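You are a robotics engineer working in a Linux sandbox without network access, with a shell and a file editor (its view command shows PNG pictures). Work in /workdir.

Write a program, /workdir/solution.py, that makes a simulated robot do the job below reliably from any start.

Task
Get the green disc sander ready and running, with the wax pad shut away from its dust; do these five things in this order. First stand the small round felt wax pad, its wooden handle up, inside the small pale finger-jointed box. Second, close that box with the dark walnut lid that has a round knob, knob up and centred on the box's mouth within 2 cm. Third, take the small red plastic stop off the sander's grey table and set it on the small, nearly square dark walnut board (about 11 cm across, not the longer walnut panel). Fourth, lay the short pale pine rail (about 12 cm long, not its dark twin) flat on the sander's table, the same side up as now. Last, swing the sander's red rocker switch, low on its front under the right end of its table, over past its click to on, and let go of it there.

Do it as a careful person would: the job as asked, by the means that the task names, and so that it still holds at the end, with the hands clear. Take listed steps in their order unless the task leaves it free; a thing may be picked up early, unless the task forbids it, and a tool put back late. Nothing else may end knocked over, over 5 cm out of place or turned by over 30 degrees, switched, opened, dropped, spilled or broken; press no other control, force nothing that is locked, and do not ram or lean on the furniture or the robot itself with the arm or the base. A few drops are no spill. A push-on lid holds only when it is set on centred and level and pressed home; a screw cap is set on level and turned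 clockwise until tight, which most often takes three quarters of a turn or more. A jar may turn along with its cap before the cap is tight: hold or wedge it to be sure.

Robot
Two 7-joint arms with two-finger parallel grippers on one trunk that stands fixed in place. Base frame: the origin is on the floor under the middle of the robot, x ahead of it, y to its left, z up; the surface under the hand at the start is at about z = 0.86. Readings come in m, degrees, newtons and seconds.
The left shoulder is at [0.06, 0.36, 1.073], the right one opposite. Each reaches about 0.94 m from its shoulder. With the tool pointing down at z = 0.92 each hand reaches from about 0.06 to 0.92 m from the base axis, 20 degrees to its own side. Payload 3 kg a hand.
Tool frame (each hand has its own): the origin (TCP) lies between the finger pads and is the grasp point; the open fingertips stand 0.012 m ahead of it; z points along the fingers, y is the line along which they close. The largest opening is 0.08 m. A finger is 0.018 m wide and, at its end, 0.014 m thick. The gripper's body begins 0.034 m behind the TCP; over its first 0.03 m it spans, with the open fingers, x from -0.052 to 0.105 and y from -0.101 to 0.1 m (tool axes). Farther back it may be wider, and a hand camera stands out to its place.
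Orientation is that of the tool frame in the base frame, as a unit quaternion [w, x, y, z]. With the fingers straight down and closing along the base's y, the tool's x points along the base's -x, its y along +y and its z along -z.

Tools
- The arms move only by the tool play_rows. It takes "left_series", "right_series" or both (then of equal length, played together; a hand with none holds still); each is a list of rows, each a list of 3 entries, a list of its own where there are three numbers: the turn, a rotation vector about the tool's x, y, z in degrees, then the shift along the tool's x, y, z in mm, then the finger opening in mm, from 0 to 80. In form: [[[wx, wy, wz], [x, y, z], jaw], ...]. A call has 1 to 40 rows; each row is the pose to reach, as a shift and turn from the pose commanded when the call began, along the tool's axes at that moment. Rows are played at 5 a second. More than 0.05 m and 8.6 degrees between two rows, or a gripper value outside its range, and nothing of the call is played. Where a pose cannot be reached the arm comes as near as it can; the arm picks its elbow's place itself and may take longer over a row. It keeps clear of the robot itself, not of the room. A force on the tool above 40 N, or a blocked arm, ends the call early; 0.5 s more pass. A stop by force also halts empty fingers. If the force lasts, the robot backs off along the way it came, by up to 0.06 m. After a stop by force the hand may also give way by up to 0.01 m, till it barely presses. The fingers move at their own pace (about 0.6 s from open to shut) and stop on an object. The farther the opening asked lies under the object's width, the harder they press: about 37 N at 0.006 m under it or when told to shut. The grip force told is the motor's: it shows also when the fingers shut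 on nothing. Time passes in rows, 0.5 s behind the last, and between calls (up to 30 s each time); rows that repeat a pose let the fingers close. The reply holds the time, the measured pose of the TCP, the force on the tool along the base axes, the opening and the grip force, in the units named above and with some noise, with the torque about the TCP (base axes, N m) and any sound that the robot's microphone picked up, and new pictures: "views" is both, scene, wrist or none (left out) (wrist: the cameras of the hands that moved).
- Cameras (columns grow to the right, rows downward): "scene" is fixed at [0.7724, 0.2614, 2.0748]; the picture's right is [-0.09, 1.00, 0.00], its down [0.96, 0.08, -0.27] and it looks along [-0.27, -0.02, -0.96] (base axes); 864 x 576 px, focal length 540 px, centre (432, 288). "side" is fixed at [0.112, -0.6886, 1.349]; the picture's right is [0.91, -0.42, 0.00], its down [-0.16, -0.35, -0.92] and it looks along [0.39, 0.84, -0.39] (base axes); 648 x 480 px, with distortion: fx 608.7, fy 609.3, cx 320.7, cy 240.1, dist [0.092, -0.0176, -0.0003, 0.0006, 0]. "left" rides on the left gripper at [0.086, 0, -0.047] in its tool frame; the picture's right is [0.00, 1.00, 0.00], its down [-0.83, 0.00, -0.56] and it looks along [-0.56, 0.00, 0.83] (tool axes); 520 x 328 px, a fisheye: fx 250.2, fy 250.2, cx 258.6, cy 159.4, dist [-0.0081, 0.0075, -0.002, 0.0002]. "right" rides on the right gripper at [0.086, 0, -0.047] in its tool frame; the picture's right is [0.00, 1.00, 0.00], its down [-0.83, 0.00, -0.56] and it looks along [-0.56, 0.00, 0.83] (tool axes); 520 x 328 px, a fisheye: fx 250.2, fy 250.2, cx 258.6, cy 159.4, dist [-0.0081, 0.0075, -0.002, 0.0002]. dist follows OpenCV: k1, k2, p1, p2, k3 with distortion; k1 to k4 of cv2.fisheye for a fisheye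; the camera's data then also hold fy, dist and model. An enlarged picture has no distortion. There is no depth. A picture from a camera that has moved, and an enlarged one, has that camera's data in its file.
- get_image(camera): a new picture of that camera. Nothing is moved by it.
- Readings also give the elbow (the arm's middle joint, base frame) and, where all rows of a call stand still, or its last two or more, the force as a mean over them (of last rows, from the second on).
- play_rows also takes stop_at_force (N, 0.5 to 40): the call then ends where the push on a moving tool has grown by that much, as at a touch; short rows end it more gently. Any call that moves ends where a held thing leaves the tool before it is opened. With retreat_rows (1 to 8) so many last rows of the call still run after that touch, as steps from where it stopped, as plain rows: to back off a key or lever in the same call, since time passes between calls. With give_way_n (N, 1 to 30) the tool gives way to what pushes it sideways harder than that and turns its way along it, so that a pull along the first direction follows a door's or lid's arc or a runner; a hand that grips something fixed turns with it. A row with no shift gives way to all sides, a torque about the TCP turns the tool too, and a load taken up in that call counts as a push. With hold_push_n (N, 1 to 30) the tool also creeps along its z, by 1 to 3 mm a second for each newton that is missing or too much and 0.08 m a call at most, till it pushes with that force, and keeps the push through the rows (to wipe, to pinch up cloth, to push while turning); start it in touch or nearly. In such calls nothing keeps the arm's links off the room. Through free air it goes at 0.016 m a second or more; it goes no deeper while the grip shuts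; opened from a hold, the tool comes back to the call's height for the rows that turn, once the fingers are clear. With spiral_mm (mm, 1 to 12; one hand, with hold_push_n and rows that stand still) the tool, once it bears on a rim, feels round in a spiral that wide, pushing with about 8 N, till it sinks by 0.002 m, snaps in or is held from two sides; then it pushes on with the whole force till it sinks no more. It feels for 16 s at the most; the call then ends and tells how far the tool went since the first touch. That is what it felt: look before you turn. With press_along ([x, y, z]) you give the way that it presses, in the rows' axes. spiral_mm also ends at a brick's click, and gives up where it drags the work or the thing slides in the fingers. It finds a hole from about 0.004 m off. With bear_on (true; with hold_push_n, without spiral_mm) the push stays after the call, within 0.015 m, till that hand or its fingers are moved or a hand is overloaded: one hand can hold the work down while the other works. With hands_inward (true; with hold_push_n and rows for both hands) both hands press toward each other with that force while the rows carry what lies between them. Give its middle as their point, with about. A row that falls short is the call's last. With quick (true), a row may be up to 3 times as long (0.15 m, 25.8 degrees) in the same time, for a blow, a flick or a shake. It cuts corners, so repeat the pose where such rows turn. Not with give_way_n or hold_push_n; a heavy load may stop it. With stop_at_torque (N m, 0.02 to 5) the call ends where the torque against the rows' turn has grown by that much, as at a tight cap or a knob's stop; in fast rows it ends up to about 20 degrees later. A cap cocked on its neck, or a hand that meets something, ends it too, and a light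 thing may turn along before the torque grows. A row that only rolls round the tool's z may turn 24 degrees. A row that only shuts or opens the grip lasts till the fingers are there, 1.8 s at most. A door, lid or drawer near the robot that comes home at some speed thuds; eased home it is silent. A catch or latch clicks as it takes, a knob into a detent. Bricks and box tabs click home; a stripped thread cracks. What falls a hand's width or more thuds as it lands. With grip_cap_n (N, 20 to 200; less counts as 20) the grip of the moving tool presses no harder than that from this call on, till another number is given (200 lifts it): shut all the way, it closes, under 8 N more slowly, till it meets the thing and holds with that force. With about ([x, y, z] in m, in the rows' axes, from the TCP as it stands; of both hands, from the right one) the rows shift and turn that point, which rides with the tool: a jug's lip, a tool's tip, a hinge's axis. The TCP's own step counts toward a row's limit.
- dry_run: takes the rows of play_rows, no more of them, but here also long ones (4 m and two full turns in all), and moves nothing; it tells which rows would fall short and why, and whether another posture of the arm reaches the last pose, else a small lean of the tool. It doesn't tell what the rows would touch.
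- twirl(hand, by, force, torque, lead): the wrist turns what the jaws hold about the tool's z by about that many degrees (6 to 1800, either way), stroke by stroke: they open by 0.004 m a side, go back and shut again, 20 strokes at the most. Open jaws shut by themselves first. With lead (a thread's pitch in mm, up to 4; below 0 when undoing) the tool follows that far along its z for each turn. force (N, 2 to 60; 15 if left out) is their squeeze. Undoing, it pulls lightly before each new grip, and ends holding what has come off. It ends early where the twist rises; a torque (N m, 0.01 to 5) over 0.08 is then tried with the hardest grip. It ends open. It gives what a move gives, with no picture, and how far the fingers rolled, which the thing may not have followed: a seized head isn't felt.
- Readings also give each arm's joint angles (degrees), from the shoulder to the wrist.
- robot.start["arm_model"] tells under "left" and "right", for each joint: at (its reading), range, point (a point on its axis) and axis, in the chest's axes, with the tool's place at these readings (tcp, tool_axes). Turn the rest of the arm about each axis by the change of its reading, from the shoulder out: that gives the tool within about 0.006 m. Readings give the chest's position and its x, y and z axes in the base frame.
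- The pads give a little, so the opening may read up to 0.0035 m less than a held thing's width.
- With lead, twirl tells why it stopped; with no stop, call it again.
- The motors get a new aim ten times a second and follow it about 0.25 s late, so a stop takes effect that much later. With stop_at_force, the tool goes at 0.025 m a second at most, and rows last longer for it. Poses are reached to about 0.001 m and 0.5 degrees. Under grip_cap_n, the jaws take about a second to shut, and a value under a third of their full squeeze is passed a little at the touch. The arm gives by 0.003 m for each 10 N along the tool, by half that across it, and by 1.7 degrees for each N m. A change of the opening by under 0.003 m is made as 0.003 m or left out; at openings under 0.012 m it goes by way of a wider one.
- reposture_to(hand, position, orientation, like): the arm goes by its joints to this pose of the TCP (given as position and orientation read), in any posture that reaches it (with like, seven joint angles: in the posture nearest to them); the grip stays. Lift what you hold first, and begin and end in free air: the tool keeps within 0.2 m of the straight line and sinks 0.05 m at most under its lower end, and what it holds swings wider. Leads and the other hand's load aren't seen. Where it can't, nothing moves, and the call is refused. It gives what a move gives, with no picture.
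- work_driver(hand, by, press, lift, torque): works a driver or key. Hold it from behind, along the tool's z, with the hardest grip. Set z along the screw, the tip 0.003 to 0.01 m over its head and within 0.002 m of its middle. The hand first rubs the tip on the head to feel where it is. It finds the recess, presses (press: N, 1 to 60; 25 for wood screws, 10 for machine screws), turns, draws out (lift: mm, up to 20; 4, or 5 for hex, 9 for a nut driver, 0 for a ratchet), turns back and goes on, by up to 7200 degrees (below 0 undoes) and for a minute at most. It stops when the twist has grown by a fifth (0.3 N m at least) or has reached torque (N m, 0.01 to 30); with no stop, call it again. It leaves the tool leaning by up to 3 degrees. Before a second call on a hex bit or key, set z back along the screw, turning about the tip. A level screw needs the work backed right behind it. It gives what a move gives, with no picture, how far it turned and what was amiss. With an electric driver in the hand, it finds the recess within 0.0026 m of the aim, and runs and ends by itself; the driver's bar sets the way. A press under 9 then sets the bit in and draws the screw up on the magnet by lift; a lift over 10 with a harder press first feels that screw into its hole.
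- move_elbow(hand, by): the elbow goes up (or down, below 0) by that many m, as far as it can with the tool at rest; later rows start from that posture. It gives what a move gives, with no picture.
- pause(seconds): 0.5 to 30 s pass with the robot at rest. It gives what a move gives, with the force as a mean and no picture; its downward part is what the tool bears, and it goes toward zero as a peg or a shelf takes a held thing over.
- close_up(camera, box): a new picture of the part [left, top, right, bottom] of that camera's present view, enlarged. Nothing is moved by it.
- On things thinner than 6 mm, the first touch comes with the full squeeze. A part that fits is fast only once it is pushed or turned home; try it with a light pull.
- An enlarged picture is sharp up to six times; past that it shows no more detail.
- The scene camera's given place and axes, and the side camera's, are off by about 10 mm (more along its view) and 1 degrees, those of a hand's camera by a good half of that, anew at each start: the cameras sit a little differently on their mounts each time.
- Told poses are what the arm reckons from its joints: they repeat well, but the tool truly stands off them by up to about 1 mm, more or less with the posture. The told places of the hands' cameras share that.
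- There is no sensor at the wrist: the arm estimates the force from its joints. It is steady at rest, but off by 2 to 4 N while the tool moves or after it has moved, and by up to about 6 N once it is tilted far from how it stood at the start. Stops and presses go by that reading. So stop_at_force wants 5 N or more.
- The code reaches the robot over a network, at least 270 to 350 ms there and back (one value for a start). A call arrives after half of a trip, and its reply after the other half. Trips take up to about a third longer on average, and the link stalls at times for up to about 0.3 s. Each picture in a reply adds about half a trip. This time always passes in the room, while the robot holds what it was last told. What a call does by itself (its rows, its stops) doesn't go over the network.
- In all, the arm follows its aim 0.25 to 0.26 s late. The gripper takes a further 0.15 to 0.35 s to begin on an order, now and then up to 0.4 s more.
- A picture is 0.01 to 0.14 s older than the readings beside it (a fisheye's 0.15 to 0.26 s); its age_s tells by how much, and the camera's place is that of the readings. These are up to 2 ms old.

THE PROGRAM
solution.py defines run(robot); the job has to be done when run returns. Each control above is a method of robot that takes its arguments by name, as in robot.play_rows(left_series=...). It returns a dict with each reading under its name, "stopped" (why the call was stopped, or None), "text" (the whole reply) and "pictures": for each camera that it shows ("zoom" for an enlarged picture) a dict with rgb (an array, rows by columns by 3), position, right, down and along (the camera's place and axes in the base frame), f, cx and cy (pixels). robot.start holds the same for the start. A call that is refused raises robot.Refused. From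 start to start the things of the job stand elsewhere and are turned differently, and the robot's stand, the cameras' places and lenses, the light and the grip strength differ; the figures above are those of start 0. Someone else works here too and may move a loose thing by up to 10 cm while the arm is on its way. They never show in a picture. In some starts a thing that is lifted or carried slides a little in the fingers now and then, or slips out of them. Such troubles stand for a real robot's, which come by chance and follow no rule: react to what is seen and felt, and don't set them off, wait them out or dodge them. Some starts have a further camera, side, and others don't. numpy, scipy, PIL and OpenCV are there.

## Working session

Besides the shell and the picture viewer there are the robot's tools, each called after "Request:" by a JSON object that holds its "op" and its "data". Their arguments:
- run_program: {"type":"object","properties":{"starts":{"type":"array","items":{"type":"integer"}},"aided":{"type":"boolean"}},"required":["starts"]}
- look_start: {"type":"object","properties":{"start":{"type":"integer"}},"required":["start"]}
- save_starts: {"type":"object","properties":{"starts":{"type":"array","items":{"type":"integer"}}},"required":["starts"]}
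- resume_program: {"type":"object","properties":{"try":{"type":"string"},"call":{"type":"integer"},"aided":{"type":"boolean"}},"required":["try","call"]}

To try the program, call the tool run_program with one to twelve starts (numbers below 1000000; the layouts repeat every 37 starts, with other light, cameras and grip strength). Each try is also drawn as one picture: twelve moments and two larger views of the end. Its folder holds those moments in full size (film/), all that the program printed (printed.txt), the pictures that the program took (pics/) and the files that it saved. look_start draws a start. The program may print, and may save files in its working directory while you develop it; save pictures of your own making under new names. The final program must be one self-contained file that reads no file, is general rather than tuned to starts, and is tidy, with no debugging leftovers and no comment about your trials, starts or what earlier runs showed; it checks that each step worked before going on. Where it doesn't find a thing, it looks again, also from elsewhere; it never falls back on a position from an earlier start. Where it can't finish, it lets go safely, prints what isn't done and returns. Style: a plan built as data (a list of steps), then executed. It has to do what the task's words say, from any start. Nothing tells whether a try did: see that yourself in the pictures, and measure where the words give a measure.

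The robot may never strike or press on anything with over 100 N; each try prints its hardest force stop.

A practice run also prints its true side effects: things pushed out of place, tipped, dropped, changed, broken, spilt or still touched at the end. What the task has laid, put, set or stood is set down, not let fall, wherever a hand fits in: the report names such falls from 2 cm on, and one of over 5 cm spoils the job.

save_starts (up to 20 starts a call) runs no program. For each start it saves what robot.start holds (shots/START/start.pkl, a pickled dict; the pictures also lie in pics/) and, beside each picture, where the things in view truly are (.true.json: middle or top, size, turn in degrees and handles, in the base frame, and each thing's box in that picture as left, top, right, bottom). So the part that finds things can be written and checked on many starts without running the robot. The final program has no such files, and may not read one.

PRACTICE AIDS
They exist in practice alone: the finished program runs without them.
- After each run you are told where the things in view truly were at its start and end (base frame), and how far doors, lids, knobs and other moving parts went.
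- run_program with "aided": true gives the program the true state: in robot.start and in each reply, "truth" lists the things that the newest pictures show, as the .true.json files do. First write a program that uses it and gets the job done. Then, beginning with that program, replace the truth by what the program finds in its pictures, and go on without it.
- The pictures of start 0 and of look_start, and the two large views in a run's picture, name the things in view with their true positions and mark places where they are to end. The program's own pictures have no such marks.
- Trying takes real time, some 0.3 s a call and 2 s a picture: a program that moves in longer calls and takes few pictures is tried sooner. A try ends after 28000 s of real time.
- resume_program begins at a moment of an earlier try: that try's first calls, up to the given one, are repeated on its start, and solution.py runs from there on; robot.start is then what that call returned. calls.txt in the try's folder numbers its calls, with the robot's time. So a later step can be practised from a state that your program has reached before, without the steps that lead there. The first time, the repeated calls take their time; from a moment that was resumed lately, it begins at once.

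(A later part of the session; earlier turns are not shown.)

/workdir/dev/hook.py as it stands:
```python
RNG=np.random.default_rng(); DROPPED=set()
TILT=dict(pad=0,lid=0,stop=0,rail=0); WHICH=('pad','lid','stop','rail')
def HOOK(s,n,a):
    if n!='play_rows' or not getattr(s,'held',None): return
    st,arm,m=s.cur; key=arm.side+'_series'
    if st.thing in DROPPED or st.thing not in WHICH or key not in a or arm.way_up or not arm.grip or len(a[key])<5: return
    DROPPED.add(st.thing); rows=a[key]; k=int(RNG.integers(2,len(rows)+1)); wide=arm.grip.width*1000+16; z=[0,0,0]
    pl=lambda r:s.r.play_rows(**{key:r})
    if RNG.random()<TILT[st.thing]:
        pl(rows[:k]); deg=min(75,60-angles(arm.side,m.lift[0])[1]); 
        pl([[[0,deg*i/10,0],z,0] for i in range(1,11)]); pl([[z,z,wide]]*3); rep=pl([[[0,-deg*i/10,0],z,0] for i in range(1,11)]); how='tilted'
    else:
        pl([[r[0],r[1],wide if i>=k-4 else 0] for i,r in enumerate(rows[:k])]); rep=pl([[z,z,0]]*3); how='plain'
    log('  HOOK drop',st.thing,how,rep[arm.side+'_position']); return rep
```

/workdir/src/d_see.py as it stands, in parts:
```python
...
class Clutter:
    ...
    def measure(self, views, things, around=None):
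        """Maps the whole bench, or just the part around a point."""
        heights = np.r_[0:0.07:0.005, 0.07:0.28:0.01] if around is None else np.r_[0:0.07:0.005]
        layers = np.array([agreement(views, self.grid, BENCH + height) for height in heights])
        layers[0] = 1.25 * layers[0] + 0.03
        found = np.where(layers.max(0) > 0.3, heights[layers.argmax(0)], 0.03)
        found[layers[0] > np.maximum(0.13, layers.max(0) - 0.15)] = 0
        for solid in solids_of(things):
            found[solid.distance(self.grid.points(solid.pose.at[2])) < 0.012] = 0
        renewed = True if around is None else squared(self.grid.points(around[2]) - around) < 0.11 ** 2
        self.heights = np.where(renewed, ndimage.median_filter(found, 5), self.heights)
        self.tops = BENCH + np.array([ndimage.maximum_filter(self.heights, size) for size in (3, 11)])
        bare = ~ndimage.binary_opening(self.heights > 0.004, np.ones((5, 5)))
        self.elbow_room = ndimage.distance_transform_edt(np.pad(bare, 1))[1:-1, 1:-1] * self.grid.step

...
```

View /workdir/pics/a.png

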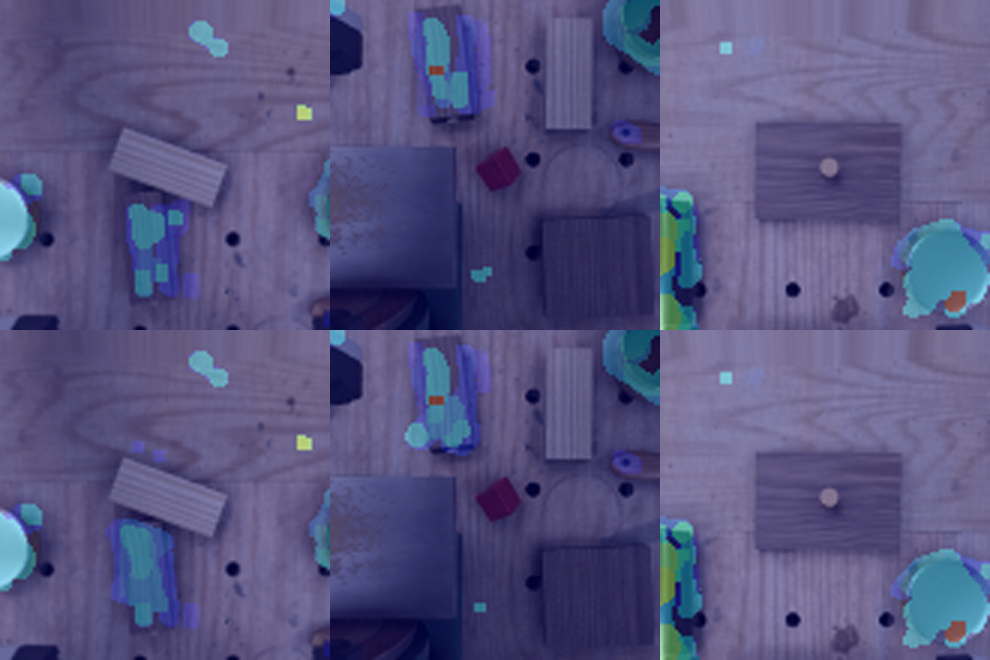

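```bash
cd /workdir; sed -i 's/heights = np.r_\[0:0.07:0.005, 0.07:0.28:0.01\] if around is None else np.r_\[0:0.07:0.005\]/heights = np.r_[0:0.07:0.005, 0.07:0.28:0.01]/' src/d_see.py; rm -f runs/*/survey.pkl; python3 dev/t11.py 5 40 any | tail -5; cat src/[a-y]_*.py dev/wrap.py dev/hook.py > solution.py
```

```text
Still running in the background as job /tmp/bash_jobs.1000/738ad1af397c (pid 14480).
```

Request:
{"op": "run_program", "data": {"starts": [49,54,55,56,57], "aided": true}}

```text
start 49: the program ran to its end; ended at 300 s after 119 calls; force stops 0; side effects: none; picture: runs/028_start49/film.png
truly, at the start (base frame, m): felt wax pad middle [0.43, 0.171, 0.885], turned 170.0 degrees; finger-jointed box top [0.7, 0.01, 0.865], turned -90.0 degrees; walnut box lid middle [0.401, -0.13, 0.877], turned -90.0 degrees; box mouth top [0.7, 0.01, 0.916], turned -90.0 degrees; red rail stop middle [0.768, 0.312, 0.985], turned 69.0 degrees; walnut blank middle [0.806, 0.47, 0.868], turned 3.0 degrees; pegged pine rail middle [0.61, 0.44, 0.871], turned 179.0 degrees; sander table top [0.746, 0.24, 0.97], turned -90.0 degrees; sander switch middle [0.793, 0.119, 0.908], turned to -11.0 degrees (shut -11.0, open 11.0); carver power button middle [0.555, -0.128, 0.911], slid to -0.0 (shut 0.0, open 0.002); pegged walnut rail middle [0.602, 0.315, 0.871], turned 7.0 degrees; head up button middle [0.575, -0.172, 0.911], slid to -0.0 (shut 0.0, open 0.002); head down button middle [0.532, -0.172, 0.911], slid to -0.0 (shut 0.0, open 0.002); carriage forward button middle [0.575, -0.213, 0.911], slid to -0.0 (shut 0.0, open 0.002); carriage back button middle [0.532, -0.213, 0.911], slid to -0.0 (shut 0.0, open 0.002); wax tin lid middle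 [0.57, 0.16, 0.883], turned -80.0 degrees
truly, at the end (base frame, m): felt wax pad middle [0.699, 0.01, 0.89], turned 174.0 degrees; walnut box lid middle [0.7, 0.01, 0.933], turned -90.0 degrees; box mouth top [0.7, 0.01, 0.916], turned -90.0 degrees; red rail stop middle [0.806, 0.469, 0.891], turned 78.0 degrees; walnut blank middle [0.806, 0.47, 0.868], turned 3.0 degrees; pegged pine rail middle [0.745, 0.204, 0.981], turned 69.0 degrees; sander table top [0.746, 0.24, 0.97], turned -90.0 degrees; sander switch middle [0.793, 0.119, 0.908], turned to 10.9 degrees (shut -11.0, open 11.0); oil dish middle [0.56, 0.53, 0.875], turned -82.0 degrees; sanding block middle [0.575, 0.635, 0.875], turned -19.0 degrees
truly, parts that move: sander switch turns from -11 (shut) to 11 (open) degrees: -11 at the start, -11 to 10.9 on the way, 10.9 at the end; carver power button slides from 0 (shut) to 2 (open) mm: -0 at the start, -0 to -0 on the way, -0 at the end; head up button slides from 0 (shut) to 2 (open) mm: -0 at the start, -0 to -0 on the way, -0 at the end; head down button slides from 0 (shut) to 2 (open) mm: -0 at the start, -0 to -0 on the way, -0 at the end; carriage forward button slides from 0 (shut) to 2 (open) mm: -0 at the start, -0 to -0 on the way, -0 at the end; carriage back button slides from 0 (shut) to 2 (open) mm: -0 at the start, -0 to -0 on the way, -0 at the end; gantry away button slides from 0 (shut) to 2 (open) mm: -0 at the start, -0 to -0 on the way, -0 at the end; gantry return button slides from 0 (shut) to 2 (open) mm: -0 at the start, -0 to -0 on the way, -0 at the end
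stand the wax pad in the box: the fingers missed the pad
Done: stand the wax pad in the box
Done: close the box with its lid
Done: set the stop on the walnut board
Done: lay the pine rail on the sander's table
Done: switch the sander on

start 54: the program ran to its end; ended at 284 s after 119 calls; force stops 0; side effects: none; picture: runs/028_start54/film.png
truly, at the start (base frame, m): felt wax pad middle [0.507, 0.145, 0.885], turned 22.0 degrees; finger-jointed box top [0.7, 0.11, 0.865], turned -90.0 degrees; walnut box lid middle [0.324, 0.217, 0.877], turned -90.0 degrees; box mouth top [0.7, 0.11, 0.916], turned -90.0 degrees; red rail stop middle [0.74, 0.42, 0.985], turned -150.0 degrees; walnut blank middle [0.807, 0.543, 0.868], turned 117.0 degrees; pegged pine rail middle [0.606, 0.526, 0.871], turned -9.0 degrees; sander table top [0.746, 0.34, 0.97], turned -90.0 degrees; sander switch middle [0.793, 0.219, 0.908], turned to -11.0 degrees (shut -11.0, open 11.0); carver power button middle [0.555, -0.028, 0.911], slid to -0.0 (shut 0.0, open 0.002); head down button middle [0.532, -0.072, 0.911], slid to -0.0 (shut 0.0, open 0.002); head up button middle [0.575, -0.072, 0.911], slid to -0.0 (shut 0.0, open 0.002); carriage back button middle [0.532, -0.113, 0.911], slid to -0.0 (shut 0.0, open 0.002); carriage forward button middle [0.575, -0.113, 0.911], slid to -0.0 (shut 0.0, open 0.002); gantry return button middle [0.532, -0.154, 0.911], slid to -0.0 (shut 0.0, open 0.002); gantry away button middle [0.575, -0.154, 0.911], slid to -0.0 (shut 0.0, open 0.002)
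truly, at the end (base frame, m): felt wax pad middle [0.698, 0.107, 0.89], turned 20.0 degrees; walnut box lid middle [0.698, 0.108, 0.933], turned -90.0 degrees; box mouth top [0.699, 0.107, 0.916], turned -90.0 degrees; red rail stop middle [0.806, 0.541, 0.891], turned -139.0 degrees; walnut blank middle [0.807, 0.543, 0.868], turned 117.0 degrees; pegged pine rail middle [0.743, 0.299, 0.981], turned -112.0 degrees; sander table top [0.746, 0.34, 0.97], turned -90.0 degrees; sander switch middle [0.793, 0.219, 0.908], turned to 10.9 degrees (shut -11.0, open 11.0); oil dish middle [0.56, 0.63, 0.875], turned -82.0 degrees
truly, parts that move: sander switch turns from -11 (shut) to 11 (open) degrees: -11 at the start, -11 to 10.9 on the way, 10.9 at the end; carver power button slides from 0 (shut) to 2 (open) mm: -0 at the start, -0 to -0 on the way, -0 at the end; head down button slides from 0 (shut) to 2 (open) mm: -0 at the start, -0 to -0 on the way, -0 at the end; head up button slides from 0 (shut) to 2 (open) mm: -0 at the start, -0 to -0 on the way, -0 at the end; carriage back button slides from 0 (shut) to 2 (open) mm: -0 at the start, -0 to -0 on the way, -0 at the end; carriage forward button slides from 0 (shut) to 2 (open) mm: -0 at the start, -0 to -0 on the way, -0 at the end; gantry return button slides from 0 (shut) to 2 (open) mm: -0 at the start, -0 to -0 on the way, -0 at the end; gantry away button slides from 0 (shut) to 2 (open) mm: -0 at the start, -0 to -0 on the way, -0 at the end
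Done: stand the wax pad in the box
close the box with its lid: the left arm stopped in row 6 (left hand): the held thing left the tool
Done: close the box with its lid
Done: set the stop on the walnut board
Done: lay the pine rail on the sander's table
Done: switch the sander on

start 55: the program ran to its end; ended at 279 s after 104 calls; force stops 0; side effects: none; picture: runs/028_start55/film.png
truly, at the start (base frame, m): felt wax pad middle [0.546, -0.102, 0.885], turned -100.0 degrees; finger-jointed box top [0.75, -0.14, 0.865], turned -90.0 degrees; walnut box lid middle [0.346, -0.007, 0.877], turned -90.0 degrees; box mouth top [0.75, -0.14, 0.916], turned -90.0 degrees; red rail stop middle [0.804, 0.154, 0.985], turned -29.0 degrees; walnut blank middle [0.938, 0.308, 0.868], turned -168.0 degrees; pegged pine rail middle [0.467, 0.161, 0.871], turned 158.0 degrees; sander table top [0.796, 0.09, 0.97], turned -90.0 degrees; sander switch middle [0.843, -0.031, 0.908], turned to -11.0 degrees (shut -11.0, open 11.0); carver power button middle [0.605, -0.278, 0.911], slid to -0.0 (shut 0.0, open 0.002); head down button middle [0.582, -0.322, 0.911], slid to -0.0 (shut 0.0, open 0.002); head up button middle [0.625, -0.322, 0.911], slid to -0.0 (shut 0.0, open 0.002); carriage back button middle [0.582, -0.363, 0.911], slid to -0.0 (shut 0.0, open 0.002); carriage forward button middle [0.625, -0.363, 0.911], slid to -0.0 (shut 0.0, open 0.002); wax tin lid middle [0.62, 0.01, 0.883], turned -80.0 degrees; finger-jointed box middle [0.75, -0.14, 0.89], turned -90.0 degrees
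truly, at the end (base frame, m): felt wax pad middle [0.748, -0.141, 0.89], turned -104.0 degrees; walnut box lid middle [0.75, -0.14, 0.933], turned -90.0 degrees; box mouth top [0.75, -0.14, 0.916], turned -90.0 degrees; red rail stop middle [0.926, 0.307, 0.891], turned -5.0 degrees; walnut blank middle [0.938, 0.308, 0.868], turned -168.0 degrees; pegged pine rail middle [0.794, 0.123, 0.981], turned -70.0 degrees; sander table top [0.796, 0.09, 0.97], turned -90.0 degrees; sander switch middle [0.843, -0.031, 0.908], turned to 10.9 degrees (shut -11.0, open 11.0); gantry return button middle [0.582, -0.404, 0.911], slid to -0.0 (shut 0.0, open 0.002)
truly, parts that move: sander switch turns from -11 (shut) to 11 (open) degrees: -11 at the start, -11 to 10.9 on the way, 10.9 at the end; carver power button slides from 0 (shut) to 2 (open) mm: -0 at the start, -0 to -0 on the way, -0 at the end; head down button slides from 0 (shut) to 2 (open) mm: -0 at the start, -0 to -0 on the way, -0 at the end; head up button slides from 0 (shut) to 2 (open) mm: -0 at the start, -0 to -0 on the way, -0 at the end; carriage back button slides from 0 (shut) to 2 (open) mm: -0 at the start, -0 to -0 on the way, -0 at the end; carriage forward button slides from 0 (shut) to 2 (open) mm: -0 at the start, -0 to -0 on the way, -0 at the end; gantry away button slides from 0 (shut) to 2 (open) mm: -0 at the start, -0 to -0 on the way, -0 at the end; gantry return button slides from 0 (shut) to 2 (open) mm: -0 at the start, -0 to -0 on the way, -0 at the end
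Done: stand the wax pad in the box
Done: close the box with its lid
Done: set the stop on the walnut board
Done: lay the pine rail on the sander's table
Done: switch the sander on

start 56: the program ran to its end; ended at 275 s after 102 calls; force stops 0; side effects: none; picture: runs/028_start56/film.png
truly, at the start (base frame, m): felt wax pad middle [0.501, -0.079, 0.885], turned -8.0 degrees; finger-jointed box top [0.75, -0.14, 0.865], turned -90.0 degrees; walnut box lid middle [0.408, -0.302, 0.877], turned -90.0 degrees; box mouth top [0.75, -0.14, 0.916], turned -90.0 degrees; red rail stop middle [0.815, 0.1, 0.985], turned -20.0 degrees; walnut blank middle [0.86, 0.394, 0.868], turned -94.0 degrees; pegged pine rail middle [0.473, 0.2, 0.871], turned 7.0 degrees; sander table top [0.796, 0.09, 0.97], turned -90.0 degrees; sander switch middle [0.843, -0.031, 0.908], turned to -11.0 degrees (shut -11.0, open 11.0); pegged walnut rail middle [0.652, 0.165, 0.871], turned 7.0 degrees; sanding disc middle [0.854, 0.09, 0.985], turned to 0.0 degrees (shut 0.0, open 360.0); wax tin lid middle [0.62, 0.01, 0.883], turned -80.0 degrees; oil dish middle [0.61, 0.38, 0.875], turned -82.0 degrees; wax tin middle [0.62, 0.01, 0.872], turned -80.0 degrees; carver power button middle [0.605, -0.278, 0.911], slid to -0.0 (shut 0.0, open 0.002); head down button middle [0.582, -0.322, 0.911], slid to -0.0 (shut 0.0, open 0.002)
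truly, at the end (base frame, m): felt wax pad middle [0.749, -0.14, 0.89], turned -56.0 degrees; walnut box lid middle [0.751, -0.14, 0.933], turned -90.0 degrees; box mouth top [0.75, -0.14, 0.916], turned -90.0 degrees; red rail stop middle [0.86, 0.395, 0.891], turned 40.0 degrees; walnut blank middle [0.86, 0.394, 0.868], turned -94.0 degrees; pegged pine rail middle [0.794, 0.125, 0.981], turned -69.0 degrees; sander table top [0.796, 0.09, 0.97], turned -90.0 degrees; sander switch middle [0.843, -0.031, 0.908], turned to 10.9 degrees (shut -11.0, open 11.0); gantry return button middle [0.582, -0.404, 0.911], slid to -0.0 (shut 0.0, open 0.002)
truly, parts that move: sander switch turns from -11 (shut) to 11 (open) degrees: -11 at the start, -11 to 10.9 on the way, 10.9 at the end; sanding disc turns from 0 (shut) to 360 (open) degrees: 0 at the start, 0 to 19118.8 on the way, 19118.8 at the end; carver power button slides from 0 (shut) to 2 (open) mm: -0 at the start, -0 to -0 on the way, -0 at the end; head down button slides from 0 (shut) to 2 (open) mm: -0 at the start, -0 to -0 on the way, -0 at the end; head up button slides from 0 (shut) to 2 (open) mm: -0 at the start, -0 to -0 on the way, -0 at the end; carriage back button slides from 0 (shut) to 2 (open) mm: -0 at the start, -0 to -0 on the way, -0 at the end; carriage forward button slides from 0 (shut) to 2 (open) mm: -0 at the start, -0 to -0 on the way, -0 at the end; gantry away button slides from 0 (shut) to 2 (open) mm: -0 at the start, -0 to -0 on the way, -0 at the end
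Done: stand the wax pad in the box
Done: close the box with its lid
Done: set the stop on the walnut board
Done: lay the pine rail on the sander's table
Done: switch the sander on

start 57: the program ran to its end; ended at 315 s after 124 calls; force stops 0; side effects: none; picture: runs/028_start57/film.png
truly, at the start (base frame, m): felt wax pad middle [0.347, -0.03, 0.885], turned 101.0 degrees; finger-jointed box top [0.7, -0.19, 0.865], turned -90.0 degrees; walnut box lid middle [0.281, -0.313, 0.877], turned -90.0 degrees; box mouth top [0.7, -0.19, 0.916], turned -90.0 degrees; red rail stop middle [0.761, 0.005, 0.985], turned -49.0 degrees; walnut blank middle [0.828, 0.334, 0.868], turned -73.0 degrees; pegged pine rail middle [0.442, 0.094, 0.871], turned 109.0 degrees; sander table top [0.746, 0.04, 0.97], turned -90.0 degrees; sander switch middle [0.793, -0.081, 0.908], turned to -11.0 degrees (shut -11.0, open 11.0); carver power button middle [0.555, -0.328, 0.911], slid to -0.0 (shut 0.0, open 0.002); head down button middle [0.532, -0.372, 0.911], slid to -0.0 (shut 0.0, open 0.002); head up button middle [0.575, -0.372, 0.911], slid to -0.0 (shut 0.0, open 0.002); finger-jointed box middle [0.7, -0.19, 0.89], turned -90.0 degrees; carriage back button middle [0.532, -0.413, 0.911], slid to -0.0 (shut 0.0, open 0.002); carriage forward button middle [0.575, -0.413, 0.911], slid to -0.0 (shut 0.0, open 0.002); wax tin lid middle [0.57, -0.04, 0.883], turned -80.0 degrees
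truly, at the end (base frame, m): felt wax pad middle [0.7, -0.191, 0.89], turned 52.0 degrees; walnut box lid middle [0.7, -0.19, 0.933], turned -90.0 degrees; box mouth top [0.7, -0.19, 0.916], turned -90.0 degrees; red rail stop middle [0.828, 0.332, 0.891], turned -54.0 degrees; walnut blank middle [0.828, 0.334, 0.868], turned -73.0 degrees; pegged pine rail middle [0.748, 0.006, 0.981], turned 69.0 degrees; sander table top [0.746, 0.04, 0.97], turned -90.0 degrees; sander switch middle [0.793, -0.081, 0.908], turned to 10.9 degrees (shut -11.0, open 11.0); gantry return button middle [0.532, -0.454, 0.911], slid to -0.0 (shut 0.0, open 0.002); gantry away button middle [0.575, -0.454, 0.911], slid to -0.0 (shut 0.0, open 0.002); carriage back button middle [0.532, -0.413, 0.911], slid to -0.0 (shut 0.0, open 0.002); carriage forward button middle [0.575, -0.413, 0.911], slid to -0.0 (shut 0.0, open 0.002); head down button middle [0.532, -0.372, 0.911], slid to -0.0 (shut 0.0, open 0.002)
truly, parts that move: sander switch turns from -11 (shut) to 11 (open) degrees: -11 at the start, -11 to 10.9 on the way, 10.9 at the end; carver power button slides from 0 (shut) to 2 (open) mm: -0 at the start, -0 to -0 on the way, -0 at the end; head down button slides from 0 (shut) to 2 (open) mm: -0 at the start, -0 to -0 on the way, -0 at the end; head up button slides from 0 (shut) to 2 (open) mm: -0 at the start, -0 to -0 on the way, -0 at the end; carriage back button slides from 0 (shut) to 2 (open) mm: -0 at the start, -0 to -0 on the way, -0 at the end; carriage forward button slides from 0 (shut) to 2 (open) mm: -0 at the start, -0 to -0 on the way, -0 at the end; gantry away button slides from 0 (shut) to 2 (open) mm: -0 at the start, -0 to -0 on the way, -0 at the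 end; gantry return button slides from 0 (shut) to 2 (open) mm: -0 at the start, -0 to -0 on the way, -0 at the end
Done: stand the wax pad in the box
close the box with its lid: the right arm stopped in row 8 (right hand): the held thing left the tool
Done: close the box with its lid
Done: set the stop on the walnut board
Done: lay the pine rail on the sander's table
Done: switch the sander on
```

```bash
cd /workdir; cat src/[a-y]_*.py > solution.py; python3 dev/sum.py 028 | grep -v "raised the .* lost the\|no way to" | cut -c1-130 | awk '{k=$1 $2; if(k!=p) print; p=k}'
```

```text
Traceback (most recent call last):
  File "/workdir/dev/sum.py", line 4, in <module>
    o=[]; L=open(d+'/detail.txt').read().split('\n'); st=[]; sh=[]
            ~~~~^^^^^^^^^^^^^^^^^
FileNotFoundError: [Errno 2] No such file or directory: '/workdir/runs/028_start49/detail.txt'
```

```bash
cd /workdir; J=/tmp/bash_jobs.1000/738ad1af397c; cat $J/rc $J/stdout $J/stderr 2>&1 | tail; ps aux | grep t11 | head -3; cat dev/t11.py; grep -c HOOK solution.py
```

```text
0
25 0.75 [29. 53.] 44 (np.float64(17.6), 42, array([-176.,   20.,    0.]))
30 0.75 [30. -7.] -138 (np.float64(21.8), 42, array([-178.,   40.,    0.]))
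13 0.75 [ 29. -20.] -44 (np.float64(24.7), 42, array([-184.,   40.,    0.]))
30 0.75 [29. 11.] 62 (np.float64(19.6), 42, array([-178.,   40.,    0.]))
[ 3.8  6.3  9.6 14. ] none 0 of 680 time 1.4 8.6
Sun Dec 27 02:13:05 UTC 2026
agent    14835  0.0  0.0   4320  2672 ?        S    02:54   0:00 grep t11
exec(open('/workdir/dev/lib.py').read())
rng=np.random.default_rng(int(sys.argv[1])); C=[]; T=[]
def plan(th,name,holds,goal):
    room=Room(th,Clutter(),name)
    for p in itertools.islice(transfers(room,th[name],list(grips(name,th[name],holds(th[name]))),goal(th)),12):
        if room.route(p.side,p.lift[-1],p.lower[-1],p.grip.width,p.grip): return p
for s in [0,5,7,10,11,12,13,14,15,19,20,21,21,23,25,30,36]*int(sys.argv[2]):
    th=things_from_truth(truth(s)); th['lid']=th['box']@level(0,0,.056); th['pad']=th['box']@level(0,0,.005)
    th['sander']=th['sander']@level(*rng.normal(0,.0012,2),0,rng.normal(0,.3))
    if sys.argv[3]=='noise': th['stop']=th['stop']@level(*rng.normal(0,.0015,2),0,rng.normal(0,2))
    else:
        while True:
            q=level(rng.uniform(10,33)/1000,rng.uniform(-70,70)/1000,0,rng.uniform(0,360))
            if q.place(SKINS['stop'])[:,0].max()<.051: break
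        th['stop']=th['sander']@q
    t=time.time(); p=plan(th,'stop',stop_holds,on_board); q=th['sander'].inverse()@th['stop']; T.append(time.time()-t)
    C.append(p.cost if p else 99)
    if not p or p.cost>16: print(s,round(th['sander'].at[0],2),(q.at[:2]*1000).round(),round(q.yaw),p and (round(p.cost,1),round(p.grip.width*1000),angles(p.side,p.lift[0]).round()),flush=True)
print(np.percentile(C,[25,50,75,90]).round(1),'none',sum(c==99 for c in C),'of',len(C),'time',np.mean(T).round(1),np.max(T).round(1))
4
```

Request:
{"op": "run_program", "data": {"starts": [49,54,55,56,57], "aided": true}}

```text
start 49: the program ran to its end; ended at 481 s after 177 calls; force stops 9, the hardest at 40 N; side effects: red stop was dropped, not set down; picture: runs/029_start49/film.png
truly, at the start (base frame, m): felt wax pad middle [0.43, 0.171, 0.885], turned 170.0 degrees; finger-jointed box top [0.7, 0.01, 0.865], turned -90.0 degrees; walnut box lid middle [0.401, -0.13, 0.877], turned -90.0 degrees; box mouth top [0.7, 0.01, 0.916], turned -90.0 degrees; red rail stop middle [0.768, 0.312, 0.985], turned 69.0 degrees; walnut blank middle [0.806, 0.47, 0.868], turned 3.0 degrees; pegged pine rail middle [0.61, 0.44, 0.871], turned 179.0 degrees; sander table top [0.746, 0.24, 0.97], turned -90.0 degrees; sander switch middle [0.793, 0.119, 0.908], turned to -11.0 degrees (shut -11.0, open 11.0); carver power button middle [0.555, -0.128, 0.911], slid to -0.0 (shut 0.0, open 0.002); pegged walnut rail middle [0.602, 0.315, 0.871], turned 7.0 degrees; head up button middle [0.575, -0.172, 0.911], slid to -0.0 (shut 0.0, open 0.002); head down button middle [0.532, -0.172, 0.911], slid to -0.0 (shut 0.0, open 0.002); carriage forward button middle [0.575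, -0.213, 0.911], slid to -0.0 (shut 0.0, open 0.002); carriage back button middle [0.532, -0.213, 0.911], slid to -0.0 (shut 0.0, open 0.002); wax tin lid middle [0.57, 0.16, 0.883], turned -80.0 degrees
truly, at the end (base frame, m): felt wax pad middle [0.699, 0.009, 0.89], turned 165.0 degrees; walnut box lid middle [0.7, 0.009, 0.933], turned -90.0 degrees; box mouth top [0.7, 0.01, 0.916], turned -90.0 degrees; red rail stop middle [0.859, 0.601, 0.874], turned 19.0 degrees; walnut blank middle [0.806, 0.47, 0.868], turned 3.0 degrees; pegged pine rail middle [0.61, 0.44, 0.871], turned 179.0 degrees; sander table top [0.746, 0.24, 0.97], turned -90.0 degrees; sander switch middle [0.793, 0.119, 0.908], turned to -11.0 degrees (shut -11.0, open 11.0); oil dish middle [0.56, 0.53, 0.875], turned -82.0 degrees; sanding block middle [0.575, 0.635, 0.875], turned -19.0 degrees
truly, parts that move: sander switch turns from -11 (shut) to 11 (open) degrees: -11 at the start, -11 to -11 on the way, -11 at the end; carver power button slides from 0 (shut) to 2 (open) mm: -0 at the start, -0 to -0 on the way, -0 at the end; head up button slides from 0 (shut) to 2 (open) mm: -0 at the start, -0 to -0 on the way, -0 at the end; head down button slides from 0 (shut) to 2 (open) mm: -0 at the start, -0 to -0 on the way, -0 at the end; carriage forward button slides from 0 (shut) to 2 (open) mm: -0 at the start, -0 to -0 on the way, -0 at the end; carriage back button slides from 0 (shut) to 2 (open) mm: -0 at the start, -0 to -0 on the way, -0 at the end; gantry away button slides from 0 (shut) to 2 (open) mm: -0 at the start, -0 to -0 on the way, -0 at the end; gantry return button slides from 0 (shut) to 2 (open) mm: -0 at the start, -0 to -0 on the way, -0 at the end
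stand the wax pad in the box: the left arm lost the pad
Done: stand the wax pad in the box
close the box with its lid: the right arm lost the lid
Done: close the box with its lid
set the stop on the walnut board: the left arm lost the stop
set the stop on the walnut board: the left arm stopped in row 19 (left hand): the force on the tool passed its limit at 40 N (the readings are from after the stop)
set the stop on the walnut board: the left arm stopped in row 19 (left hand): the force on the tool passed its limit at 40 N (the readings are from after the stop)
set the stop on the walnut board: the left arm stopped in row 19 (left hand): the force on the tool passed its limit at 40 N (the readings are from after the stop)
set the stop on the walnut board: the left arm stopped in row 19 (left hand): the force on the tool passed its limit at 40 N (the readings are from after the stop)
set the stop on the walnut board: the left arm stopped in row 19 (left hand): the force on the tool passed its limit at 40 N (the readings are from after the stop)
set the stop on the walnut board: the left arm stopped in row 19 (left hand): the force on the tool passed its limit at 40 N (the readings are from after the stop)
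set the stop on the walnut board: the left arm stopped in row 19 (left hand): the force on the tool passed its limit at 40 N (the readings are from after the stop)
set the stop on the walnut board: the left arm stopped in row 19 (left hand): the force on the tool passed its limit at 40 N (the readings are from after the stop)
set the stop on the walnut board: the left arm stopped in row 19 (left hand): the force on the tool passed its limit at 40 N (the readings are from after the stop)
Not done: set the stop on the walnut board
Not done: lay the pine rail on the sander's table
Not done: switch the sander on

start 54: the program ran to its end; ended at 777 s after 322 calls; force stops 0; side effects: red stop was dropped, not set down; red rail stop was let fall 15 cm into its place; picture: runs/029_start54/film.png
truly, at the start (base frame, m): felt wax pad middle [0.507, 0.145, 0.885], turned 22.0 degrees; finger-jointed box top [0.7, 0.11, 0.865], turned -90.0 degrees; walnut box lid middle [0.324, 0.217, 0.877], turned -90.0 degrees; box mouth top [0.7, 0.11, 0.916], turned -90.0 degrees; red rail stop middle [0.74, 0.42, 0.985], turned -150.0 degrees; walnut blank middle [0.807, 0.543, 0.868], turned 117.0 degrees; pegged pine rail middle [0.606, 0.526, 0.871], turned -9.0 degrees; sander table top [0.746, 0.34, 0.97], turned -90.0 degrees; sander switch middle [0.793, 0.219, 0.908], turned to -11.0 degrees (shut -11.0, open 11.0); carver power button middle [0.555, -0.028, 0.911], slid to -0.0 (shut 0.0, open 0.002); head down button middle [0.532, -0.072, 0.911], slid to -0.0 (shut 0.0, open 0.002); head up button middle [0.575, -0.072, 0.911], slid to -0.0 (shut 0.0, open 0.002); carriage back button middle [0.532, -0.113, 0.911], slid to -0.0 (shut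 0.0, open 0.002); carriage forward button middle [0.575, -0.113, 0.911], slid to -0.0 (shut 0.0, open 0.002); gantry return button middle [0.532, -0.154, 0.911], slid to -0.0 (shut 0.0, open 0.002); gantry away button middle [0.575, -0.154, 0.911], slid to -0.0 (shut 0.0, open 0.002)
truly, at the end (base frame, m): felt wax pad middle [0.699, 0.108, 0.89], turned 37.0 degrees; walnut box lid middle [0.7, 0.11, 0.933], turned -90.0 degrees; box mouth top [0.7, 0.11, 0.916], turned -90.0 degrees; red rail stop middle [0.777, 0.445, 0.872], turned -96.0 degrees; walnut blank middle [0.807, 0.543, 0.868], turned 117.0 degrees; pegged pine rail middle [0.606, 0.526, 0.871], turned -9.0 degrees; sander table top [0.746, 0.34, 0.97], turned -90.0 degrees; sander switch middle [0.793, 0.219, 0.908], turned to -11.0 degrees (shut -11.0, open 11.0); oil dish middle [0.56, 0.63, 0.875], turned -82.0 degrees
truly, parts that move: sander switch turns from -11 (shut) to 11 (open) degrees: -11 at the start, -11 to -11 on the way, -11 at the end; carver power button slides from 0 (shut) to 2 (open) mm: -0 at the start, -0 to -0 on the way, -0 at the end; head down button slides from 0 (shut) to 2 (open) mm: -0 at the start, -0 to -0 on the way, -0 at the end; head up button slides from 0 (shut) to 2 (open) mm: -0 at the start, -0 to -0 on the way, -0 at the end; carriage back button slides from 0 (shut) to 2 (open) mm: -0 at the start, -0 to -0 on the way, -0 at the end; carriage forward button slides from 0 (shut) to 2 (open) mm: -0 at the start, -0 to -0 on the way, -0 at the end; gantry return button slides from 0 (shut) to 2 (open) mm: -0 at the start, -0 to -0 on the way, -0 at the end; gantry away button slides from 0 (shut) to 2 (open) mm: -0 at the start, -0 to -0 on the way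, -0 at the end
stand the wax pad in the box: the left arm lost the pad
Done: stand the wax pad in the box
close the box with its lid: the left arm stopped in row 4 (left hand): the held thing left the tool
close the box with its lid: the right arm lost the lid
Done: close the box with its lid
set the stop on the walnut board: the left arm lost the stop
set the stop on the walnut board: there is no way to grip the stop
set the stop on the walnut board: there is no way to grip the stop
set the stop on the walnut board: there is no way to grip the stop
set the stop on the walnut board: there is no way to grip the stop
set the stop on the walnut board: there is no way to grip the stop
set the stop on the walnut board: there is no way to grip the stop
set the stop on the walnut board: there is no way to grip the stop
set the stop on the walnut board: there is no way to grip the stop
set the stop on the walnut board: there is no way to grip the stop
Not done: set the stop on the walnut board
Not done: lay the pine rail on the sander's table
Not done: switch the sander on

start 55: the program ran to its end; ended at 794 s after 314 calls; force stops 0; side effects: pegged pine was dropped, not set down; pegged pine rail was let fall 12 cm into its place; picture: runs/029_start55/film.png
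truly, at the start (base frame, m): felt wax pad middle [0.546, -0.102, 0.885], turned -100.0 degrees; finger-jointed box top [0.75, -0.14, 0.865], turned -90.0 degrees; walnut box lid middle [0.346, -0.007, 0.877], turned -90.0 degrees; box mouth top [0.75, -0.14, 0.916], turned -90.0 degrees; red rail stop middle [0.804, 0.154, 0.985], turned -29.0 degrees; walnut blank middle [0.938, 0.308, 0.868], turned -168.0 degrees; pegged pine rail middle [0.467, 0.161, 0.871], turned 158.0 degrees; sander table top [0.796, 0.09, 0.97], turned -90.0 degrees; sander switch middle [0.843, -0.031, 0.908], turned to -11.0 degrees (shut -11.0, open 11.0); carver power button middle [0.605, -0.278, 0.911], slid to -0.0 (shut 0.0, open 0.002); head down button middle [0.582, -0.322, 0.911], slid to -0.0 (shut 0.0, open 0.002); head up button middle [0.625, -0.322, 0.911], slid to -0.0 (shut 0.0, open 0.002); carriage back button middle [0.582, -0.363, 0.911], slid to -0.0 (shut 0.0, open 0.002); carriage forward button middle [0.625, -0.363, 0.911], slid to -0.0 (shut 0.0, open 0.002); wax tin lid middle [0.62, 0.01, 0.883], turned -80.0 degrees; finger-jointed box middle [0.75, -0.14, 0.89], turned -90.0 degrees
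truly, at the end (base frame, m): felt wax pad middle [0.75, -0.144, 0.89], turned -103.0 degrees; walnut box lid middle [0.75, -0.142, 0.933], turned -91.0 degrees; box mouth top [0.751, -0.142, 0.916], turned -91.0 degrees; red rail stop middle [0.924, 0.308, 0.891], turned -4.0 degrees; walnut blank middle [0.938, 0.308, 0.868], turned -168.0 degrees; pegged pine rail middle [0.763, 0.138, 0.871], turned -96.0 degrees; sander table top [0.796, 0.09, 0.97], turned -90.0 degrees; sander switch middle [0.843, -0.031, 0.908], turned to -11.0 degrees (shut -11.0, open 11.0); gantry return button middle [0.582, -0.404, 0.911], slid to -0.0 (shut 0.0, open 0.002)
truly, parts that move: sander switch turns from -11 (shut) to 11 (open) degrees: -11 at the start, -11 to -11 on the way, -11 at the end; carver power button slides from 0 (shut) to 2 (open) mm: -0 at the start, -0 to -0 on the way, -0 at the end; head down button slides from 0 (shut) to 2 (open) mm: -0 at the start, -0 to -0 on the way, -0 at the end; head up button slides from 0 (shut) to 2 (open) mm: -0 at the start, -0 to -0 on the way, -0 at the end; carriage back button slides from 0 (shut) to 2 (open) mm: -0 at the start, -0 to -0 on the way, -0 at the end; carriage forward button slides from 0 (shut) to 2 (open) mm: -0 at the start, -0 to -0 on the way, -0 at the end; gantry away button slides from 0 (shut) to 2 (open) mm: -0 at the start, -0 to -0 on the way, -0 at the end; gantry return button slides from 0 (shut) to 2 (open) mm: -0 at the start, -0 to -0 on the way, -0 at the end
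stand the wax pad in the box: the right arm lost the pad
stand the wax pad in the box: the pad may not be where it was
Done: stand the wax pad in the box
close the box with its lid: the right arm lost the lid
Done: close the box with its lid
set the stop on the walnut board: the left arm lost the stop
Done: set the stop on the walnut board
lay the pine rail on the sander's table: the left arm lost the rail
lay the pine rail on the sander's table: there is no way to grip the rail
lay the pine rail on the sander's table: there is no way to grip the rail
lay the pine rail on the sander's table: there is no way to grip the rail
lay the pine rail on the sander's table: there is no way to grip the rail
lay the pine rail on the sander's table: there is no way to grip the rail
lay the pine rail on the sander's table: there is no way to grip the rail
lay the pine rail on the sander's table: there is no way to grip the rail
lay the pine rail on the sander's table: there is no way to grip the rail
lay the pine rail on the sander's table: there is no way to grip the rail
Not done: lay the pine rail on the sander's table
Not done: switch the sander on

start 56: the program ran to its end; ended at 701 s after 285 calls; force stops 0; side effects: box lid was dropped, not set down; walnut box lid was let fall 7 cm into its place; picture: runs/029_start56/film.png
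truly, at the start (base frame, m): felt wax pad middle [0.501, -0.079, 0.885], turned -8.0 degrees; finger-jointed box top [0.75, -0.14, 0.865], turned -90.0 degrees; walnut box lid middle [0.408, -0.302, 0.877], turned -90.0 degrees; box mouth top [0.75, -0.14, 0.916], turned -90.0 degrees; red rail stop middle [0.815, 0.1, 0.985], turned -20.0 degrees; walnut blank middle [0.86, 0.394, 0.868], turned -94.0 degrees; pegged pine rail middle [0.473, 0.2, 0.871], turned 7.0 degrees; sander table top [0.796, 0.09, 0.97], turned -90.0 degrees; sander switch middle [0.843, -0.031, 0.908], turned to -11.0 degrees (shut -11.0, open 11.0); pegged walnut rail middle [0.652, 0.165, 0.871], turned 7.0 degrees; sanding disc middle [0.854, 0.09, 0.985], turned to 0.0 degrees (shut 0.0, open 360.0); wax tin lid middle [0.62, 0.01, 0.883], turned -80.0 degrees; oil dish middle [0.61, 0.38, 0.875], turned -82.0 degrees; wax tin middle [0.62, 0.01, 0.872], turned -80.0 degrees; carver power button middle [0.605, -0.278, 0.911], slid to -0.0 (shut 0.0, open 0.002); head down button middle [0.582, -0.322, 0.911], slid to -0.0 (shut 0.0, open 0.002)
truly, at the end (base frame, m): felt wax pad middle [0.749, -0.139, 0.89], turned -32.0 degrees; finger-jointed box top [0.75, -0.14, 0.865], turned -90.0 degrees; walnut box lid middle [0.631, -0.182, 0.898], turned -90.0 degrees; box mouth top [0.75, -0.14, 0.916], turned -90.0 degrees; red rail stop middle [0.815, 0.1, 0.985], turned -20.0 degrees; walnut blank middle [0.86, 0.394, 0.868], turned -94.0 degrees; pegged pine rail middle [0.473, 0.2, 0.871], turned 7.0 degrees; sander table top [0.796, 0.09, 0.97], turned -90.0 degrees; sander switch middle [0.843, -0.031, 0.908], turned to -11.0 degrees (shut -11.0, open 11.0); gantry return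 button middle [0.582, -0.404, 0.911], slid to -0.0 (shut 0.0, open 0.002)
truly, parts that move: sander switch turns from -11 (shut) to 11 (open) degrees: -11 at the start, -11 to -11 on the way, -11 at the end; sanding disc turns from 0 (shut) to 360 (open) degrees: 0 at the start, 0 to 0 on the way, 0 at the end; carver power button slides from 0 (shut) to 2 (open) mm: -0 at the start, -0 to -0 on the way, -0 at the end; head down button slides from 0 (shut) to 2 (open) mm: -0 at the start, -0 to -0 on the way, -0 at the end; head up button slides from 0 (shut) to 2 (open) mm: -0 at the start, -0 to -0 on the way, -0 at the end; carriage back button slides from 0 (shut) to 2 (open) mm: -0 at the start, -0 to -0 on the way, -0 at the end; carriage forward button slides from 0 (shut) to 2 (open) mm: -0 at the start, -0 to -0 on the way, -0 at the end; gantry away button slides from 0 (shut) to 2 (open) mm: -0 at the start, -0 to -0 on the way, -0 at the end
stand the wax pad in the box: the right arm lost the pad
Done: stand the wax pad in the box
close the box with its lid: the right arm lost the lid
close the box with its lid: the lid may not be where it was
close the box with its lid: the fingers missed the lid
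close the box with its lid: the fingers missed the lid
close the box with its lid: the fingers missed the lid
close the box with its lid: the fingers missed the lid
close the box with its lid: the fingers missed the lid
close the box with its lid: the fingers missed the lid
close the box with its lid: the fingers missed the lid
close the box with its lid: the fingers missed the lid
Not done: close the box with its lid
Not done: set the stop on the walnut board
Not done: lay the pine rail on the sander's table
Not done: switch the sander on

start 57: the program ran to its end; ended at 493 s after 208 calls; force stops 0; side effects: none; picture: runs/029_start57/film.png
truly, at the start (base frame, m): felt wax pad middle [0.347, -0.03, 0.885], turned 101.0 degrees; finger-jointed box top [0.7, -0.19, 0.865], turned -90.0 degrees; walnut box lid middle [0.281, -0.313, 0.877], turned -90.0 degrees; box mouth top [0.7, -0.19, 0.916], turned -90.0 degrees; red rail stop middle [0.761, 0.005, 0.985], turned -49.0 degrees; walnut blank middle [0.828, 0.334, 0.868], turned -73.0 degrees; pegged pine rail middle [0.442, 0.094, 0.871], turned 109.0 degrees; sander table top [0.746, 0.04, 0.97], turned -90.0 degrees; sander switch middle [0.793, -0.081, 0.908], turned to -11.0 degrees (shut -11.0, open 11.0); carver power button middle [0.555, -0.328, 0.911], slid to -0.0 (shut 0.0, open 0.002); head down button middle [0.532, -0.372, 0.911], slid to -0.0 (shut 0.0, open 0.002); head up button middle [0.575, -0.372, 0.911], slid to -0.0 (shut 0.0, open 0.002); finger-jointed box middle [0.7, -0.19, 0.89], turned -90.0 degrees; carriage back button middle [0.532, -0.413, 0.911], slid to -0.0 (shut 0.0, open 0.002); carriage forward button middle [0.575, -0.413, 0.911],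 slid to -0.0 (shut 0.0, open 0.002); wax tin lid middle [0.57, -0.04, 0.883], turned -80.0 degrees
truly, at the end (base frame, m): felt wax pad middle [0.7, -0.171, 0.89], turned 117.0 degrees; walnut box lid middle [0.7, -0.191, 0.933], turned -90.0 degrees; box mouth top [0.7, -0.19, 0.916], turned -90.0 degrees; red rail stop middle [0.83, 0.334, 0.891], turned -44.0 degrees; walnut blank middle [0.828, 0.334, 0.868], turned -73.0 degrees; pegged pine rail middle [0.747, 0.078, 0.981], turned 111.0 degrees; sander table top [0.746, 0.04, 0.97], turned -90.0 degrees; sander switch middle [0.793, -0.081, 0.908], turned to 11.0 degrees (shut -11.0, open 11.0); gantry return button middle [0.532, -0.454, 0.911], slid to -0.0 (shut 0.0, open 0.002); gantry away button middle [0.575, -0.454, 0.911], slid to -0.0 (shut 0.0, open 0.002); carriage back button middle [0.532, -0.413, 0.911], slid to -0.0 (shut 0.0, open 0.002); carriage forward button middle [0.575, -0.413, 0.911], slid to -0.0 (shut 0.0, open 0.002); head down button middle [0.532, -0.372, 0.911], slid to -0.0 (shut 0.0, open 0.002); walnut panel middle [0.6, 0.585, 0.868], turned -90.0 degrees
truly, parts that move: sander switch turns from -11 (shut) to 11 (open) degrees: -11 at the start, -11 to 11 on the way, 11 at the end; carver power button slides from 0 (shut) to 2 (open) mm: -0 at the start, -0 to -0 on the way, -0 at the end; head down button slides from 0 (shut) to 2 (open) mm: -0 at the start, -0 to -0 on the way, -0 at the end; head up button slides from 0 (shut) to 2 (open) mm: -0 at the start, -0 to -0 on the way, -0 at the end; carriage back button slides from 0 (shut) to 2 (open) mm: -0 at the start, -0 to -0 on the way, -0 at the end; carriage forward button slides from 0 (shut) to 2 (open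) mm: -0 at the start, -0 to -0 on the way, -0 at the end; gantry away button slides from 0 (shut) to 2 (open) mm: -0 at the start, -0 to -0 on the way, -0 at the end; gantry return button slides from 0 (shut) to 2 (open) mm: -0 at the start, -0 to -0 on the way, -0 at the end
stand the wax pad in the box: the right arm lost the pad
Done: stand the wax pad in the box
close the box with its lid: the right arm lost the lid
Done: close the box with its lid
set the stop on the walnut board: the left arm lost the stop
Done: set the stop on the walnut board
lay the pine rail on the sander's table: the right arm lost the rail
Done: lay the pine rail on the sander's table
Done: switch the sander on
```

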